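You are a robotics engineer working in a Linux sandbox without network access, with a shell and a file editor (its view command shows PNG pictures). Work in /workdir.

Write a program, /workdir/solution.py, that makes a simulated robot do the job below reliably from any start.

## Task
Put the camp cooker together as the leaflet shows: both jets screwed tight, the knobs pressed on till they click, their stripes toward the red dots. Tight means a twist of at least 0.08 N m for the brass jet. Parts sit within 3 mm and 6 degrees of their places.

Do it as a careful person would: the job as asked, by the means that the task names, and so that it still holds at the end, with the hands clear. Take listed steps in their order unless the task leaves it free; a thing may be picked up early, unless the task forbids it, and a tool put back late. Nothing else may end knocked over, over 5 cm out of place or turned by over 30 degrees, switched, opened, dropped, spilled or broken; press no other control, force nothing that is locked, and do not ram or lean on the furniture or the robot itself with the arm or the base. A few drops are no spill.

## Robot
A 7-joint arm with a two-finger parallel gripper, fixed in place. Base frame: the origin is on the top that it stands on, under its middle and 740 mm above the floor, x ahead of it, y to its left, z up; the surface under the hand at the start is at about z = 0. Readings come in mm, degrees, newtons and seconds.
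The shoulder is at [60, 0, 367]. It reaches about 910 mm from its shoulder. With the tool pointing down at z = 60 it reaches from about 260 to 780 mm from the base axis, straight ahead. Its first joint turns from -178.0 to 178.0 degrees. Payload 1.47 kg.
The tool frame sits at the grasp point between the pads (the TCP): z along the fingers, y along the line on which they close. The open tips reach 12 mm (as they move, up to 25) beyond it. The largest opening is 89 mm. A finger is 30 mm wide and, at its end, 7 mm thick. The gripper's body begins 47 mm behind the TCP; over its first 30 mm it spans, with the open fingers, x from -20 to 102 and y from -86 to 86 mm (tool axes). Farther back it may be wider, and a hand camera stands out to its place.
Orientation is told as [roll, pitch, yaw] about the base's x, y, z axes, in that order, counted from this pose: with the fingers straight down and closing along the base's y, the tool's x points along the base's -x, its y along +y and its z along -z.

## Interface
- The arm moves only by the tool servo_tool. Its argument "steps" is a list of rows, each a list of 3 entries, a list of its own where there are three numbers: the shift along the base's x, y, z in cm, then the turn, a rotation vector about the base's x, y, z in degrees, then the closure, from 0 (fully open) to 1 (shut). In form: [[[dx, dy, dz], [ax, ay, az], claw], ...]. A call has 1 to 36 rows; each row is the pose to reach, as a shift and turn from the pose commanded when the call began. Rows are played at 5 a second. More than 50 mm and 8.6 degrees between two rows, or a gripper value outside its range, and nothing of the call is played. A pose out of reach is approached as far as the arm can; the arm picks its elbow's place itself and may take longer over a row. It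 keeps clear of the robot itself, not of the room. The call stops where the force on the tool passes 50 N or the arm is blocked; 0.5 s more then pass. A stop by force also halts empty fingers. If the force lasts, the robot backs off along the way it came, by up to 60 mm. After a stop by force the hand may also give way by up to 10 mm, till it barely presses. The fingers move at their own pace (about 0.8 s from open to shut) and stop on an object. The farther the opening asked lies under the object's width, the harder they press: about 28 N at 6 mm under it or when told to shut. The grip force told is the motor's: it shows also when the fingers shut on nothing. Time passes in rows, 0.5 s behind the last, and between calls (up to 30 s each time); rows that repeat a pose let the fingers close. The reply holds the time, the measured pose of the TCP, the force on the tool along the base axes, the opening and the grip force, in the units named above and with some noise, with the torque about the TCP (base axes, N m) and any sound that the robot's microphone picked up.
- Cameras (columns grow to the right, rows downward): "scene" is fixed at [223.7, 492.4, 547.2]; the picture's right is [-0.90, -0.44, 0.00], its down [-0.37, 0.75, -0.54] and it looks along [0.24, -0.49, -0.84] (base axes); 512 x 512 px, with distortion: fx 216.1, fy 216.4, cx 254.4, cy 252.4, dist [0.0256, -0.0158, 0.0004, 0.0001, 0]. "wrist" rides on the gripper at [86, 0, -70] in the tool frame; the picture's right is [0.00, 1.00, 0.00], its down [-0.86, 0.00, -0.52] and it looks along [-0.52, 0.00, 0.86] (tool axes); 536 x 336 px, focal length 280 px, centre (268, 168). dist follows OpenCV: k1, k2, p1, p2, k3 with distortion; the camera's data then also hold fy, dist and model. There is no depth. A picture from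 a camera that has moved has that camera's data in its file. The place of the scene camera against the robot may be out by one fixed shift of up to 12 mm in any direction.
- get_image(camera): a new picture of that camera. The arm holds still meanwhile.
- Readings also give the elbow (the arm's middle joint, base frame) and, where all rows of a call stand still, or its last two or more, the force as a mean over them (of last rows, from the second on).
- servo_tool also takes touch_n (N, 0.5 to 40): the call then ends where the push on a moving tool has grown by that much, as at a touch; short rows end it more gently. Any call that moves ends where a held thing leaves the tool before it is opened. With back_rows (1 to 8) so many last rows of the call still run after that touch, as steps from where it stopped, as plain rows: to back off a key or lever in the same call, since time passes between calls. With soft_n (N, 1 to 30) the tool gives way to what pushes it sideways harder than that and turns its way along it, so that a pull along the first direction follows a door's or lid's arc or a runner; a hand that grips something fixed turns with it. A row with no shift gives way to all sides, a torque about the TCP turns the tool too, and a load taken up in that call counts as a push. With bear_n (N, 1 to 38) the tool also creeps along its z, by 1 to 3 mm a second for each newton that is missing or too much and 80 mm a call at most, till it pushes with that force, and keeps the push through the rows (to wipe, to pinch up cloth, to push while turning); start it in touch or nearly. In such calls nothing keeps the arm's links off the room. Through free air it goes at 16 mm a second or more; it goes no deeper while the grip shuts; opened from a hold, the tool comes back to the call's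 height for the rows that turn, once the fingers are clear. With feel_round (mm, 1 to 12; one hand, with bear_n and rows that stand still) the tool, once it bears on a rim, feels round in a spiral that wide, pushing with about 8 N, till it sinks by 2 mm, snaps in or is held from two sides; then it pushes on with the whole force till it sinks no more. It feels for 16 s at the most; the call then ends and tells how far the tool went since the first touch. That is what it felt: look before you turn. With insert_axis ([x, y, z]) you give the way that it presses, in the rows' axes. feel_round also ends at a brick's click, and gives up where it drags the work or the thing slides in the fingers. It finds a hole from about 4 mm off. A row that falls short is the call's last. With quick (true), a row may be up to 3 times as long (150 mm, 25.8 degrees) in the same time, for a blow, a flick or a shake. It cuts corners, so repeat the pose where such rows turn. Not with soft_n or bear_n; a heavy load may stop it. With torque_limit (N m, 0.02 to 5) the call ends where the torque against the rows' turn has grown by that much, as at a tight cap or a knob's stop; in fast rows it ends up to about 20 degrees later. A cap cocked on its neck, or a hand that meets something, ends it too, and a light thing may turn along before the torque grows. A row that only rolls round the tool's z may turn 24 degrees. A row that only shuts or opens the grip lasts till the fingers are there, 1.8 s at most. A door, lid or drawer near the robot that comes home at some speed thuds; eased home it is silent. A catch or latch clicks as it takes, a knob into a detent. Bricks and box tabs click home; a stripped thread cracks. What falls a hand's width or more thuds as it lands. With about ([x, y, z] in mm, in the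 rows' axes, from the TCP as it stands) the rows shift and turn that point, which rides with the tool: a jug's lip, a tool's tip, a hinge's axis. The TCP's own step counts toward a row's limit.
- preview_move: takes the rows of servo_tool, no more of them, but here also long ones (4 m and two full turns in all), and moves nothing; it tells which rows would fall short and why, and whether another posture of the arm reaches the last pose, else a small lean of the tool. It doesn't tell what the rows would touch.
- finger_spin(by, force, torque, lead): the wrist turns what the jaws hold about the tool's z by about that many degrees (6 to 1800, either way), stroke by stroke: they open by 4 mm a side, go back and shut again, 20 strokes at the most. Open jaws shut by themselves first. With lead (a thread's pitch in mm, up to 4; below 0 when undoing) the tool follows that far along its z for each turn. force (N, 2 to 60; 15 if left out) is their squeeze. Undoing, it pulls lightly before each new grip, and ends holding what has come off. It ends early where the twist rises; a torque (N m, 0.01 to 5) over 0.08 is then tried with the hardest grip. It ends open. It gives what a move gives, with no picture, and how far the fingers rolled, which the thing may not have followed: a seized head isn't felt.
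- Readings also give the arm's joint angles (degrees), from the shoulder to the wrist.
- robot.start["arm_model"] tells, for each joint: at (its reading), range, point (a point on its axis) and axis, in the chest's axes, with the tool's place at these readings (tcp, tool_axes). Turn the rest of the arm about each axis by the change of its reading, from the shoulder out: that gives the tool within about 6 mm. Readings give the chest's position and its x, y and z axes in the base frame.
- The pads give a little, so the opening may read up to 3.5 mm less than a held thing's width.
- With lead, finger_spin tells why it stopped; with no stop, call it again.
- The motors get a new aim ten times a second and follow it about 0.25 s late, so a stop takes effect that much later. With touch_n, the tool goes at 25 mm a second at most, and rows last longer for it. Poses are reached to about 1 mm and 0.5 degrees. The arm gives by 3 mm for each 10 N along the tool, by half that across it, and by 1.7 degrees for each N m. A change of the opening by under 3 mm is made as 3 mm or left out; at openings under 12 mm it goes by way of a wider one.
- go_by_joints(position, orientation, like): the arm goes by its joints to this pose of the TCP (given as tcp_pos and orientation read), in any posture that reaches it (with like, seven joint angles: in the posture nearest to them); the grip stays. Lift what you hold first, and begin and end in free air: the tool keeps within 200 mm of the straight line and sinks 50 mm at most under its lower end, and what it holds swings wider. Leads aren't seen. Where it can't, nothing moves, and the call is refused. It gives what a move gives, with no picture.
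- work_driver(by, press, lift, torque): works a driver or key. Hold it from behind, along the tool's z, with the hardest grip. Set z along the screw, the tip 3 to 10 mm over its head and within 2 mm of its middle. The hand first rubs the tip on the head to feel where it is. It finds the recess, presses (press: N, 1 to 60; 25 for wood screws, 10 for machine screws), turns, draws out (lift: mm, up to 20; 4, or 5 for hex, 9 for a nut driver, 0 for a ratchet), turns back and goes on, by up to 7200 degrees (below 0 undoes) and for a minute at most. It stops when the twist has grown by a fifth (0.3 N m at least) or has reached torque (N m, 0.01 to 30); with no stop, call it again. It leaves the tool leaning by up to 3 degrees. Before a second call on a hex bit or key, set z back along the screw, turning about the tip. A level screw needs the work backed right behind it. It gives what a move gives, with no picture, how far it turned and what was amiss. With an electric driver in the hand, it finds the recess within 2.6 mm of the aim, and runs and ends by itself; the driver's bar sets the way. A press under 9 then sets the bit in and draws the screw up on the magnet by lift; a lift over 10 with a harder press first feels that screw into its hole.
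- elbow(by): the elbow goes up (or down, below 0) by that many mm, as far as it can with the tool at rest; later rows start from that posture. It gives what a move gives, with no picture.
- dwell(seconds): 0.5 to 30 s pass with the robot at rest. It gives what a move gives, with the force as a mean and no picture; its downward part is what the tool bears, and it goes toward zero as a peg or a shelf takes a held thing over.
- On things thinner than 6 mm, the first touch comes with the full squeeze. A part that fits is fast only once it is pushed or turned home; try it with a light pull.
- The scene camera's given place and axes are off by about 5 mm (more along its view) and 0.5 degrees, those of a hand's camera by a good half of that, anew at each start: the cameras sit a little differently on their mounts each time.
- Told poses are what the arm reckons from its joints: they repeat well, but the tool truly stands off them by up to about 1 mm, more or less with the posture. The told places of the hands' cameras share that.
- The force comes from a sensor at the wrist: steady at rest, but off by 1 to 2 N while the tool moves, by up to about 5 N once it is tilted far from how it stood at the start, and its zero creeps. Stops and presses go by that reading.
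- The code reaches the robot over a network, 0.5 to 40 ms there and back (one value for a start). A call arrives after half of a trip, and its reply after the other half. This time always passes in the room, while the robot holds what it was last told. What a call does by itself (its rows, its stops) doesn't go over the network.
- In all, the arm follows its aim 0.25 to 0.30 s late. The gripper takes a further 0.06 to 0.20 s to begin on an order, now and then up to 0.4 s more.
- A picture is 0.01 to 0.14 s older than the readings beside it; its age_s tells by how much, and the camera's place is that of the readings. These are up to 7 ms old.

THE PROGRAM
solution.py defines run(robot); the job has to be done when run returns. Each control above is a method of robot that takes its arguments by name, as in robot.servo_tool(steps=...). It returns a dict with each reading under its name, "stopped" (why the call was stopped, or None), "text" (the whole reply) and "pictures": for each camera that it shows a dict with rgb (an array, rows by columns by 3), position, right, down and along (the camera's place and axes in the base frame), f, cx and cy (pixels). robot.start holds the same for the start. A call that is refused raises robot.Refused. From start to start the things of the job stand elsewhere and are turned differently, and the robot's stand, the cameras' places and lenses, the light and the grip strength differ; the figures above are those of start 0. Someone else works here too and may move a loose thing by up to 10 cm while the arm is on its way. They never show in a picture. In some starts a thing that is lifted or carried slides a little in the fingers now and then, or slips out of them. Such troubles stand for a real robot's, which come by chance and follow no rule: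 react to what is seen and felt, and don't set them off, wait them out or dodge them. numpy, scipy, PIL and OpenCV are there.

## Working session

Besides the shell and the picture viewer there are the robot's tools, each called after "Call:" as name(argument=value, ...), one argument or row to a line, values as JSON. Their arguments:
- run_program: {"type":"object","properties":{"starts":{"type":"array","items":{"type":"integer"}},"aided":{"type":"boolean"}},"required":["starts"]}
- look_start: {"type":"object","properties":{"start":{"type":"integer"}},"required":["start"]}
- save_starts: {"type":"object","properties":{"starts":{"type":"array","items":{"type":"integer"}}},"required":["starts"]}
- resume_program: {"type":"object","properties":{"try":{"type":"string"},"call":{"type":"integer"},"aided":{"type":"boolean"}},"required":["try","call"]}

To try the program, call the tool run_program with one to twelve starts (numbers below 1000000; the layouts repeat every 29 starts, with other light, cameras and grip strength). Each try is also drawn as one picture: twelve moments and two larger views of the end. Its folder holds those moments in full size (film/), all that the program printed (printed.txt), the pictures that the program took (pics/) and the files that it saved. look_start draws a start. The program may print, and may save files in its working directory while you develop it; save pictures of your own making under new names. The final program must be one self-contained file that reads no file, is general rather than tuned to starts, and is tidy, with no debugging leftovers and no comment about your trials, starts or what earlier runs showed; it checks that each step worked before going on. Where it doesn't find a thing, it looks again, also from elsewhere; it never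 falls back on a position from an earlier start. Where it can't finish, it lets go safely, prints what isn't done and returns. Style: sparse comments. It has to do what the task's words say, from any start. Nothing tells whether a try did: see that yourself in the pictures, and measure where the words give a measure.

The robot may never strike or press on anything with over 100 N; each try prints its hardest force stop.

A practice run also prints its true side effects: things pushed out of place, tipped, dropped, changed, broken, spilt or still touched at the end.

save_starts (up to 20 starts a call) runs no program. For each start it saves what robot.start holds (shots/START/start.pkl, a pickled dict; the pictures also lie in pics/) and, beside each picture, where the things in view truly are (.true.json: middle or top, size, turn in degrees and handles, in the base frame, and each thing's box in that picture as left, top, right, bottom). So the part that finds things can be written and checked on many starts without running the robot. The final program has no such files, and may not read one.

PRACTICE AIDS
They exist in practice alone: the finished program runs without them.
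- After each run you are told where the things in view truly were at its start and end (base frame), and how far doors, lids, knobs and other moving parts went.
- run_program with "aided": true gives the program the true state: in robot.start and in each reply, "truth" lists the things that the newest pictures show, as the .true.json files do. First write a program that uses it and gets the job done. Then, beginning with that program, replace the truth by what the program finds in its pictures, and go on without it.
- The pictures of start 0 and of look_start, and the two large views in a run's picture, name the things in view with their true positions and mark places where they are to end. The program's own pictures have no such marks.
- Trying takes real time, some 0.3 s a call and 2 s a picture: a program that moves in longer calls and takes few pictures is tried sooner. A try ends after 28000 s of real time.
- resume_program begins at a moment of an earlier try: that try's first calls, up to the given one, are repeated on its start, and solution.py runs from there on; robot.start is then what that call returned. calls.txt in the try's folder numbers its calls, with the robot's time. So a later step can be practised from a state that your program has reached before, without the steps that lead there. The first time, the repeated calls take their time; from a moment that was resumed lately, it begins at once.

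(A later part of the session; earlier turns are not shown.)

Call:
run_program(
  starts=[49,50,51,53,55],
  aided=true,
)

```text
start 49: the program ran to its end; ended at 1838 s after 796 calls; force stops 0; side effects: ck rack tipped; picture: runs/097_start49/film.png
truly, at the start (base frame, mm): cooker case middle [308.0, 155.0, 39.0], turned -86.0 degrees; drip dish middle [101.0, 658.0, 7.0], turned 102.0 degrees; large burner ring middle [304.0, -303.0, 17.0], turned 5.0 degrees; large burner cap middle [100.0, -232.0, 8.0], turned 135.0 degrees; pan support middle [85.0, 319.0, 31.0], turned 106.0 degrees; drip dish middle [416.0, -128.0, 7.0], turned -88.0 degrees; small burner ring middle [317.0, -85.0, 17.0], turned 17.0 degrees; small burner cap middle [239.0, -110.0, 8.0], turned -94.0 degrees; pan support middle [535.0, -245.0, 31.0], turned 84.0 degrees; wind shield middle [287.0, 444.0, 49.0], turned -73.0 degrees; wind shield middle [327.0, 456.0, 49.0], turned -73.0 degrees; wind shield middle [367.0, 468.0, 49.0], turned -73.0 degrees; wind shield middle [407.0, 481.0, 49.0], turned -73.0 degrees; brass jet middle [311.0, -214.0, 7.0], turned -23.0 degrees; gas knob middle [473.0, 57.0, 13.0], turned -70.0 degrees; brass jet middle [407.0, -56.0, 7.0], turned 16.0 degrees
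truly, at the end (base frame, mm): cooker case middle [308.0, 155.0, 39.0], turned -86.0 degrees; drip dish middle [314.0, 242.0, 62.0], turned 36.0 degrees; large burner ring middle [313.0, 242.0, 74.0], turned 98.0 degrees; large burner cap middle [314.0, 242.0, 93.0], turned -102.0 degrees; pan support middle [314.0, 243.0, 86.0], turned 4.0 degrees; drip dish middle [325.0, 82.0, 62.0], turned -56.0 degrees; small burner ring middle [325.0, 83.0, 74.0], turned 50.0 degrees; small burner cap middle [324.0, 83.0, 93.0], turned -50.0 degrees; pan support middle [325.0, 83.0, 86.0], turned 94.0 degrees; wind shield middle [305.0, 402.0, 72.0], turned -176.0 degrees; wind shield middle [308.0, 286.0, 121.0], turned -177.0 degrees; gas knob middle [220.0, 236.0, 70.0], turned -86.0 degrees; gas knob middle [231.0, 76.0, 70.0], turned -86.0 degrees; cooker leaflet middle [634.0, 112.0, 133.0], turned -84.0 degrees
Trying again: drill drop wind shield 0.32 at [349.7 441.3 141.3]
Trying again: no wind shield was found
Trying again: the shields are not where they were
Trying again: the wind shield does not go into its seat
Trying again: the wind shield does not seem to sit in its place
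Trying again: the wind shield was not gripped
tilts [45, 45, 48, 92]
VERDICT 12 wind shield [-32.6  -4.1 -11.7] tilt 48 yaw 0; 13 wind shield [-48.1 -84.7  23.3] tilt 92 yaw 89; 14 wind shield [-199.9  -84.7   23.3] tilt 92 yaw 89; 15 wind shield [-283.9    1.2   23.3] tilt 92 yaw -1

END 1837.5 todo []

start 50: the program ran to its end; ended at 2575 s after 1434 calls; force stops 0; side effects: none; picture: runs/097_start50/film.png
truly, at the start (base frame, mm): cooker case middle [277.0, 11.0, 39.0], turned -82.0 degrees; drip dish middle [155.0, 438.0, 7.0], turned -163.0 degrees; large burner ring middle [511.0, -293.0, 17.0], turned -131.0 degrees; large burner cap middle [108.0, -525.0, 8.0], turned -120.0 degrees; pan support middle [180.0, 285.0, 31.0], turned 6.0 degrees; drip dish middle [405.0, -268.0, 7.0], turned -91.0 degrees; small burner ring middle [235.0, -317.0, 17.0], turned -100.0 degrees; small burner cap middle [143.0, -256.0, 8.0], turned -67.0 degrees; pan support middle [316.0, -451.0, 31.0], turned -115.0 degrees; wind shield middle [292.0, 324.0, 49.0], turned -91.0 degrees; wind shield middle [334.0, 324.0, 49.0], turned -91.0 degrees; wind shield middle [376.0, 323.0, 49.0], turned -91.0 degrees; wind shield middle [418.0, 323.0, 49.0], turned -91.0 degrees; brass jet middle [329.0, -231.0, 7.0], turned -40.0 degrees; gas knob middle [106.0, -393.0, 13.0], turned -99.0 degrees; gas knob middle [336.0, -351.0, 13.0], turned -50.0 degrees
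truly, at the end (base frame, mm): cooker case middle [276.0, 11.0, 39.0], turned -82.0 degrees; drip dish middle [277.0, 98.0, 62.0], turned 143.0 degrees; large burner ring middle [277.0, 99.0, 74.0], turned -104.0 degrees; large burner cap middle [277.0, 99.0, 93.0], turned -13.0 degrees; pan support middle [276.0, 99.0, 86.0], turned -82.0 degrees; drip dish middle [298.0, -59.0, 62.0], turned -74.0 degrees; small burner ring middle [299.0, -60.0, 74.0], turned -53.0 degrees; small burner cap middle [299.0, -60.0, 93.0], turned -9.0 degrees; pan support middle [298.0, -59.0, 86.0], turned -82.0 degrees; wind shield middle [426.0, -71.0, 45.0], turned 7.0 degrees; wind shield middle [362.0, -252.0, 43.0], turned 140.0 degrees; wind shield middle [262.0, 178.0, 98.0], turned -172.0 degrees; wind shield middle [358.0, 106.0, 98.0], turned -82.0 degrees; gas knob middle [183.0, 86.0, 70.0], turned -82.0 degrees; gas knob middle [205.0, -73.0, 70.0], turned -82.0 degrees; cooker leaflet middle [578.0, 13.0, 133.0], turned -90.0 degrees
Trying again: drill drop wind shield 0.67 at [264.5 207.1 141.1]
Trying again: the shields are not where they were
Trying again: drill drop wind shield 0.69 at [ 367.8 -126.9  128.7]
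Trying again: the wind shield does not go into its seat
Trying again: the wind shield does not go into its seat
Trying again: the wind shield does not go into its seat
Trying again: the wind shield does not go into its seat
Trying again: the wind shield does not go into its seat
Trying again: the wind shield does not go into its seat
tilts [89, 0, 0, 0]
VERDICT 14 wind shield [ 32.7  42.9 -52.7] tilt 89 yaw 89; 15 wind shield [119.3  40.6 -54.7] tilt 0 yaw -48

END 2575.1 todo []

start 51: the program ran to its end; ended at 2550 s after 1076 calls; force stops 0; side effects: none; picture: runs/097_start51/film.png
truly, at the start (base frame, mm): cooker case middle [303.0, 101.0, 39.0], turned -91.0 degrees; drip dish middle [34.0, 481.0, 7.0], turned 95.0 degrees; large burner ring middle [211.0, -236.0, 17.0], turned 104.0 degrees; large burner cap middle [61.0, -356.0, 8.0], turned -17.0 degrees; pan support middle [104.0, 295.0, 31.0], turned -66.0 degrees; drip dish middle [352.0, -154.0, 7.0], turned -105.0 degrees; small burner ring middle [324.0, -262.0, 17.0], turned 158.0 degrees; small burner cap middle [239.0, -153.0, 8.0], turned -156.0 degrees; pan support middle [518.0, -384.0, 31.0], turned 107.0 degrees; wind shield middle [309.0, 459.0, 49.0], turned -99.0 degrees; wind shield middle [350.0, 452.0, 49.0], turned -99.0 degrees; wind shield middle [391.0, 445.0, 49.0], turned -99.0 degrees; wind shield middle [433.0, 439.0, 49.0], turned -99.0 degrees; brass jet middle [105.0, -422.0, 7.0], turned 65.0 degrees; gas knob middle [453.0, -147.0, 13.0], turned -143.0 degrees; brass jet middle [303.0, -337.0, 7.0], turned 6.0 degrees
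truly, at the end (base frame, mm): cooker case middle [302.0, 102.0, 39.0], turned -91.0 degrees; drip dish middle [315.0, 189.0, 62.0], turned 14.0 degrees; large burner ring middle [315.0, 188.0, 74.0], turned -157.0 degrees; large burner cap middle [315.0, 187.0, 93.0], turned 112.0 degrees; pan support middle [313.0, 28.0, 86.0], turned 179.0 degrees; drip dish middle [313.0, 29.0, 62.0], turned -68.0 degrees; small burner ring middle [312.0, 28.0, 74.0], turned 25.0 degrees; small burner cap middle [312.0, 28.0, 93.0], turned -107.0 degrees; pan support middle [316.0, 188.0, 86.0], turned 179.0 degrees; wind shield middle [386.0, 133.0, 97.0], turned -88.0 degrees; wind shield middle [359.0, 450.0, 49.0], turned -99.0 degrees; wind shield middle [313.0, 268.0, 98.0], turned 179.0 degrees; wind shield middle [400.0, 183.0, 97.0], turned -91.0 degrees; gas knob middle [221.0, 190.0, 70.0], turned -91.0 degrees; gas knob middle [219.0, 30.0, 70.0], turned -91.0 degrees; cooker leaflet middle [612.0, 94.0, 133.0], turned -93.0 degrees
Trying again: stopped in row 5: the held thing left the tool; the commanded pose is now the measured one
Trying again: drill drop wind shield 0.10 at [393.  445.4  83.9]
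Trying again: the shields are not where they were
Trying again: drill drop wind shield 0.71 at [384.8  85.1 189.6]
tilts [13, 3, 0, 5]
VERDICT 11 gas knob [-160.2   -0.1    0. ] tilt 0 yaw -0; 13 wind shield [-0.4  3.  -0.7] tilt 5 yaw -0; 14 wind shield [-102.   -10.2   -0.7] tilt 13 yaw 3; 15 wind shield [-186.    75.7   -0.7] tilt 13 yaw -87

END 2549.8 todo []

start 53: the program ran to its end; ended at 2060 s after 785 calls; force stops 0; side effects: none; picture: runs/097_start53/film.png
truly, at the start (base frame, mm): cooker case middle [175.0, 301.0, 39.0], turned -43.0 degrees; drip dish middle [-253.0, 417.0, 7.0], turned -132.0 degrees; large burner ring middle [597.0, 333.0, 17.0], turned -40.0 degrees; large burner cap middle [429.0, -17.0, 8.0], turned 39.0 degrees; pan support middle [-122.0, 473.0, 31.0], turned 18.0 degrees; drip dish middle [403.0, 156.0, 7.0], turned 27.0 degrees; small burner ring middle [574.0, 21.0, 17.0], turned -39.0 degrees; small burner cap middle [431.0, -155.0, 8.0], turned 76.0 degrees; pan support middle [514.0, 275.0, 31.0], turned 27.0 degrees; wind shield middle [-7.0, 577.0, 49.0], turned -19.0 degrees; wind shield middle [7.0, 617.0, 49.0], turned -19.0 degrees; wind shield middle [21.0, 656.0, 49.0], turned -19.0 degrees; wind shield middle [34.0, 696.0, 49.0], turned -19.0 degrees; gas knob middle [356.0, 61.0, 13.0], turned -91.0 degrees; gas knob middle [597.0, 201.0, 13.0], turned -18.0 degrees; cooker leaflet middle [348.0, 519.0, 133.0], turned -49.0 degrees
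truly, at the end (base frame, mm): cooker case middle [175.0, 301.0, 39.0], turned -43.0 degrees; drip dish middle [237.0, 259.0, 62.0], turned 157.0 degrees; large burner ring middle [120.0, 369.0, 74.0], turned 0.0 degrees; large burner cap middle [120.0, 369.0, 93.0], turned 119.0 degrees; pan support middle [120.0, 370.0, 86.0], turned -43.0 degrees; drip dish middle [120.0, 369.0, 62.0], turned 67.0 degrees; small burner cap middle [236.0, 259.0, 93.0], turned 155.0 degrees; pan support middle [236.0, 259.0, 86.0], turned 137.0 degrees; wind shield middle [178.0, 427.0, 98.0], turned -43.0 degrees; wind shield middle [272.0, 304.0, 103.0], turned -43.0 degrees; wind shield middle [59.0, 421.0, 98.0], turned -133.0 degrees; wind shield middle [83.0, 723.0, 17.0], turned -23.0 degrees; gas knob middle [56.0, 301.0, 70.0], turned -43.0 degrees; gas knob middle [172.0, 191.0, 70.0], turned -43.0 degrees; cooker leaflet middle [348.0, 519.0, 133.0], turned -49.0 degrees
Trying again: drill drop wind shield 0.33 at [ 39.7 631.7 141.2]
Trying again: drill drop wind shield 0.89 at [289.3 320.9 170.3]
tilts [0, 38, 0, 111]
VERDICT 14 wind shield [ -0.7 -25.    5.3] tilt 38 yaw 0; 15 wind shield [-84.7  60.9   5.3] tilt 38 yaw -90

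END 2060.1 todo []

start 55: the program ran to its end; ended at 1821 s after 731 calls; force stops 0; side effects: none; picture: runs/097_start55/film.png
truly, at the start (base frame, mm): cooker case middle [305.0, 35.0, 39.0], turned -92.0 degrees; drip dish middle [79.0, 433.0, 7.0], turned 100.0 degrees; large burner ring middle [599.0, -296.0, 17.0], turned -106.0 degrees; large burner cap middle [173.0, -252.0, 8.0], turned -113.0 degrees; pan support middle [116.0, 288.0, 31.0], turned 173.0 degrees; drip dish middle [459.0, -207.0, 7.0], turned -91.0 degrees; small burner ring middle [286.0, -322.0, 17.0], turned 61.0 degrees; small burner cap middle [200.0, -339.0, 8.0], turned -11.0 degrees; pan support middle [442.0, -398.0, 31.0], turned 2.0 degrees; wind shield middle [387.0, 388.0, 49.0], turned -107.0 degrees; wind shield middle [427.0, 375.0, 49.0], turned -107.0 degrees; wind shield middle [468.0, 363.0, 49.0], turned -107.0 degrees; wind shield middle [508.0, 350.0, 49.0], turned -107.0 degrees; brass jet middle [260.0, -184.0, 7.0], turned -126.0 degrees; gas knob middle [205.0, -423.0, 13.0], turned -52.0 degrees; brass jet middle [436.0, -304.0, 7.0], turned -56.0 degrees
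truly, at the end (base frame, mm): cooker case middle [304.0, 35.0, 39.0], turned -92.0 degrees; drip dish middle [319.0, 121.0, 62.0], turned 28.0 degrees; large burner ring middle [318.0, 121.0, 74.0], turned -68.0 degrees; large burner cap middle [318.0, 121.0, 93.0], turned -15.0 degrees; pan support middle [319.0, 121.0, 86.0], turned 88.0 degrees; drip dish middle [314.0, -39.0, 62.0], turned -74.0 degrees; small burner ring middle [314.0, -38.0, 74.0], turned 99.0 degrees; small burner cap middle [314.0, -39.0, 93.0], turned 48.0 degrees; pan support middle [314.0, -39.0, 86.0], turned 88.0 degrees; wind shield middle [287.0, 319.0, 2.0], turned -157.0 degrees; wind shield middle [317.0, 203.0, 98.0], turned 178.0 degrees; wind shield middle [400.0, 115.0, 98.0], turned -92.0 degrees; wind shield middle [283.0, -141.0, 39.0], turned 178.0 degrees; gas knob middle [220.0, -36.0, 70.0], turned -92.0 degrees; gas knob middle [225.0, 124.0, 70.0], turned -91.0 degrees; cooker leaflet middle [635.0, 4.0, 133.0], turned -94.0 degrees
Trying again: drill drop wind shield 0.72 at [302.7 253.1 123. ]
Trying again: drill drop wind shield 0.32 at [486.2 228.7 114.5]
Trying again: there is no room to grip the leaning shield
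Trying again: there is no room to grip the leaning shield
Trying again: there is no room to grip the leaning shield
Trying again: there is no room to grip the leaning shield
tilts [89, 1, 0, 25]
VERDICT 10 gas knob [159.8   0.1   0. ] tilt 0 yaw -0; 14 wind shield [-152.1   -0.3    0.3] tilt 0 yaw -0; 15 wind shield [ 23.1 -24.1 -58.7] tilt 25 yaw -0

END 1821.2 todo []
```

```bash
cd /workdir && wc -l src/*.py && cat build.sh reg.sh
```

```text
   258 src/a_arm.py
   157 src/b_view.py
    95 src/c_shapes.py
    61 src/d_case.py
   120 src/e_parts.py
   124 src/f_find.py
   152 src/f_stray.py
   182 src/g_room.py
   140 src/g_stray.py
   699 src/h_job.py
  1988 total
#!/bin/bash
# usage: build.sh [extra.py]  -> solution.py
cd /workdir; cat src/[a-z]_*.py $1 > solution.py; python3 -c "import solution"
#!/bin/bash
cd /workdir; (cat dbg.py verdict.py; echo "_J['lines']=10")>/tmp/x.py; ./build.sh /tmp/x.py
```

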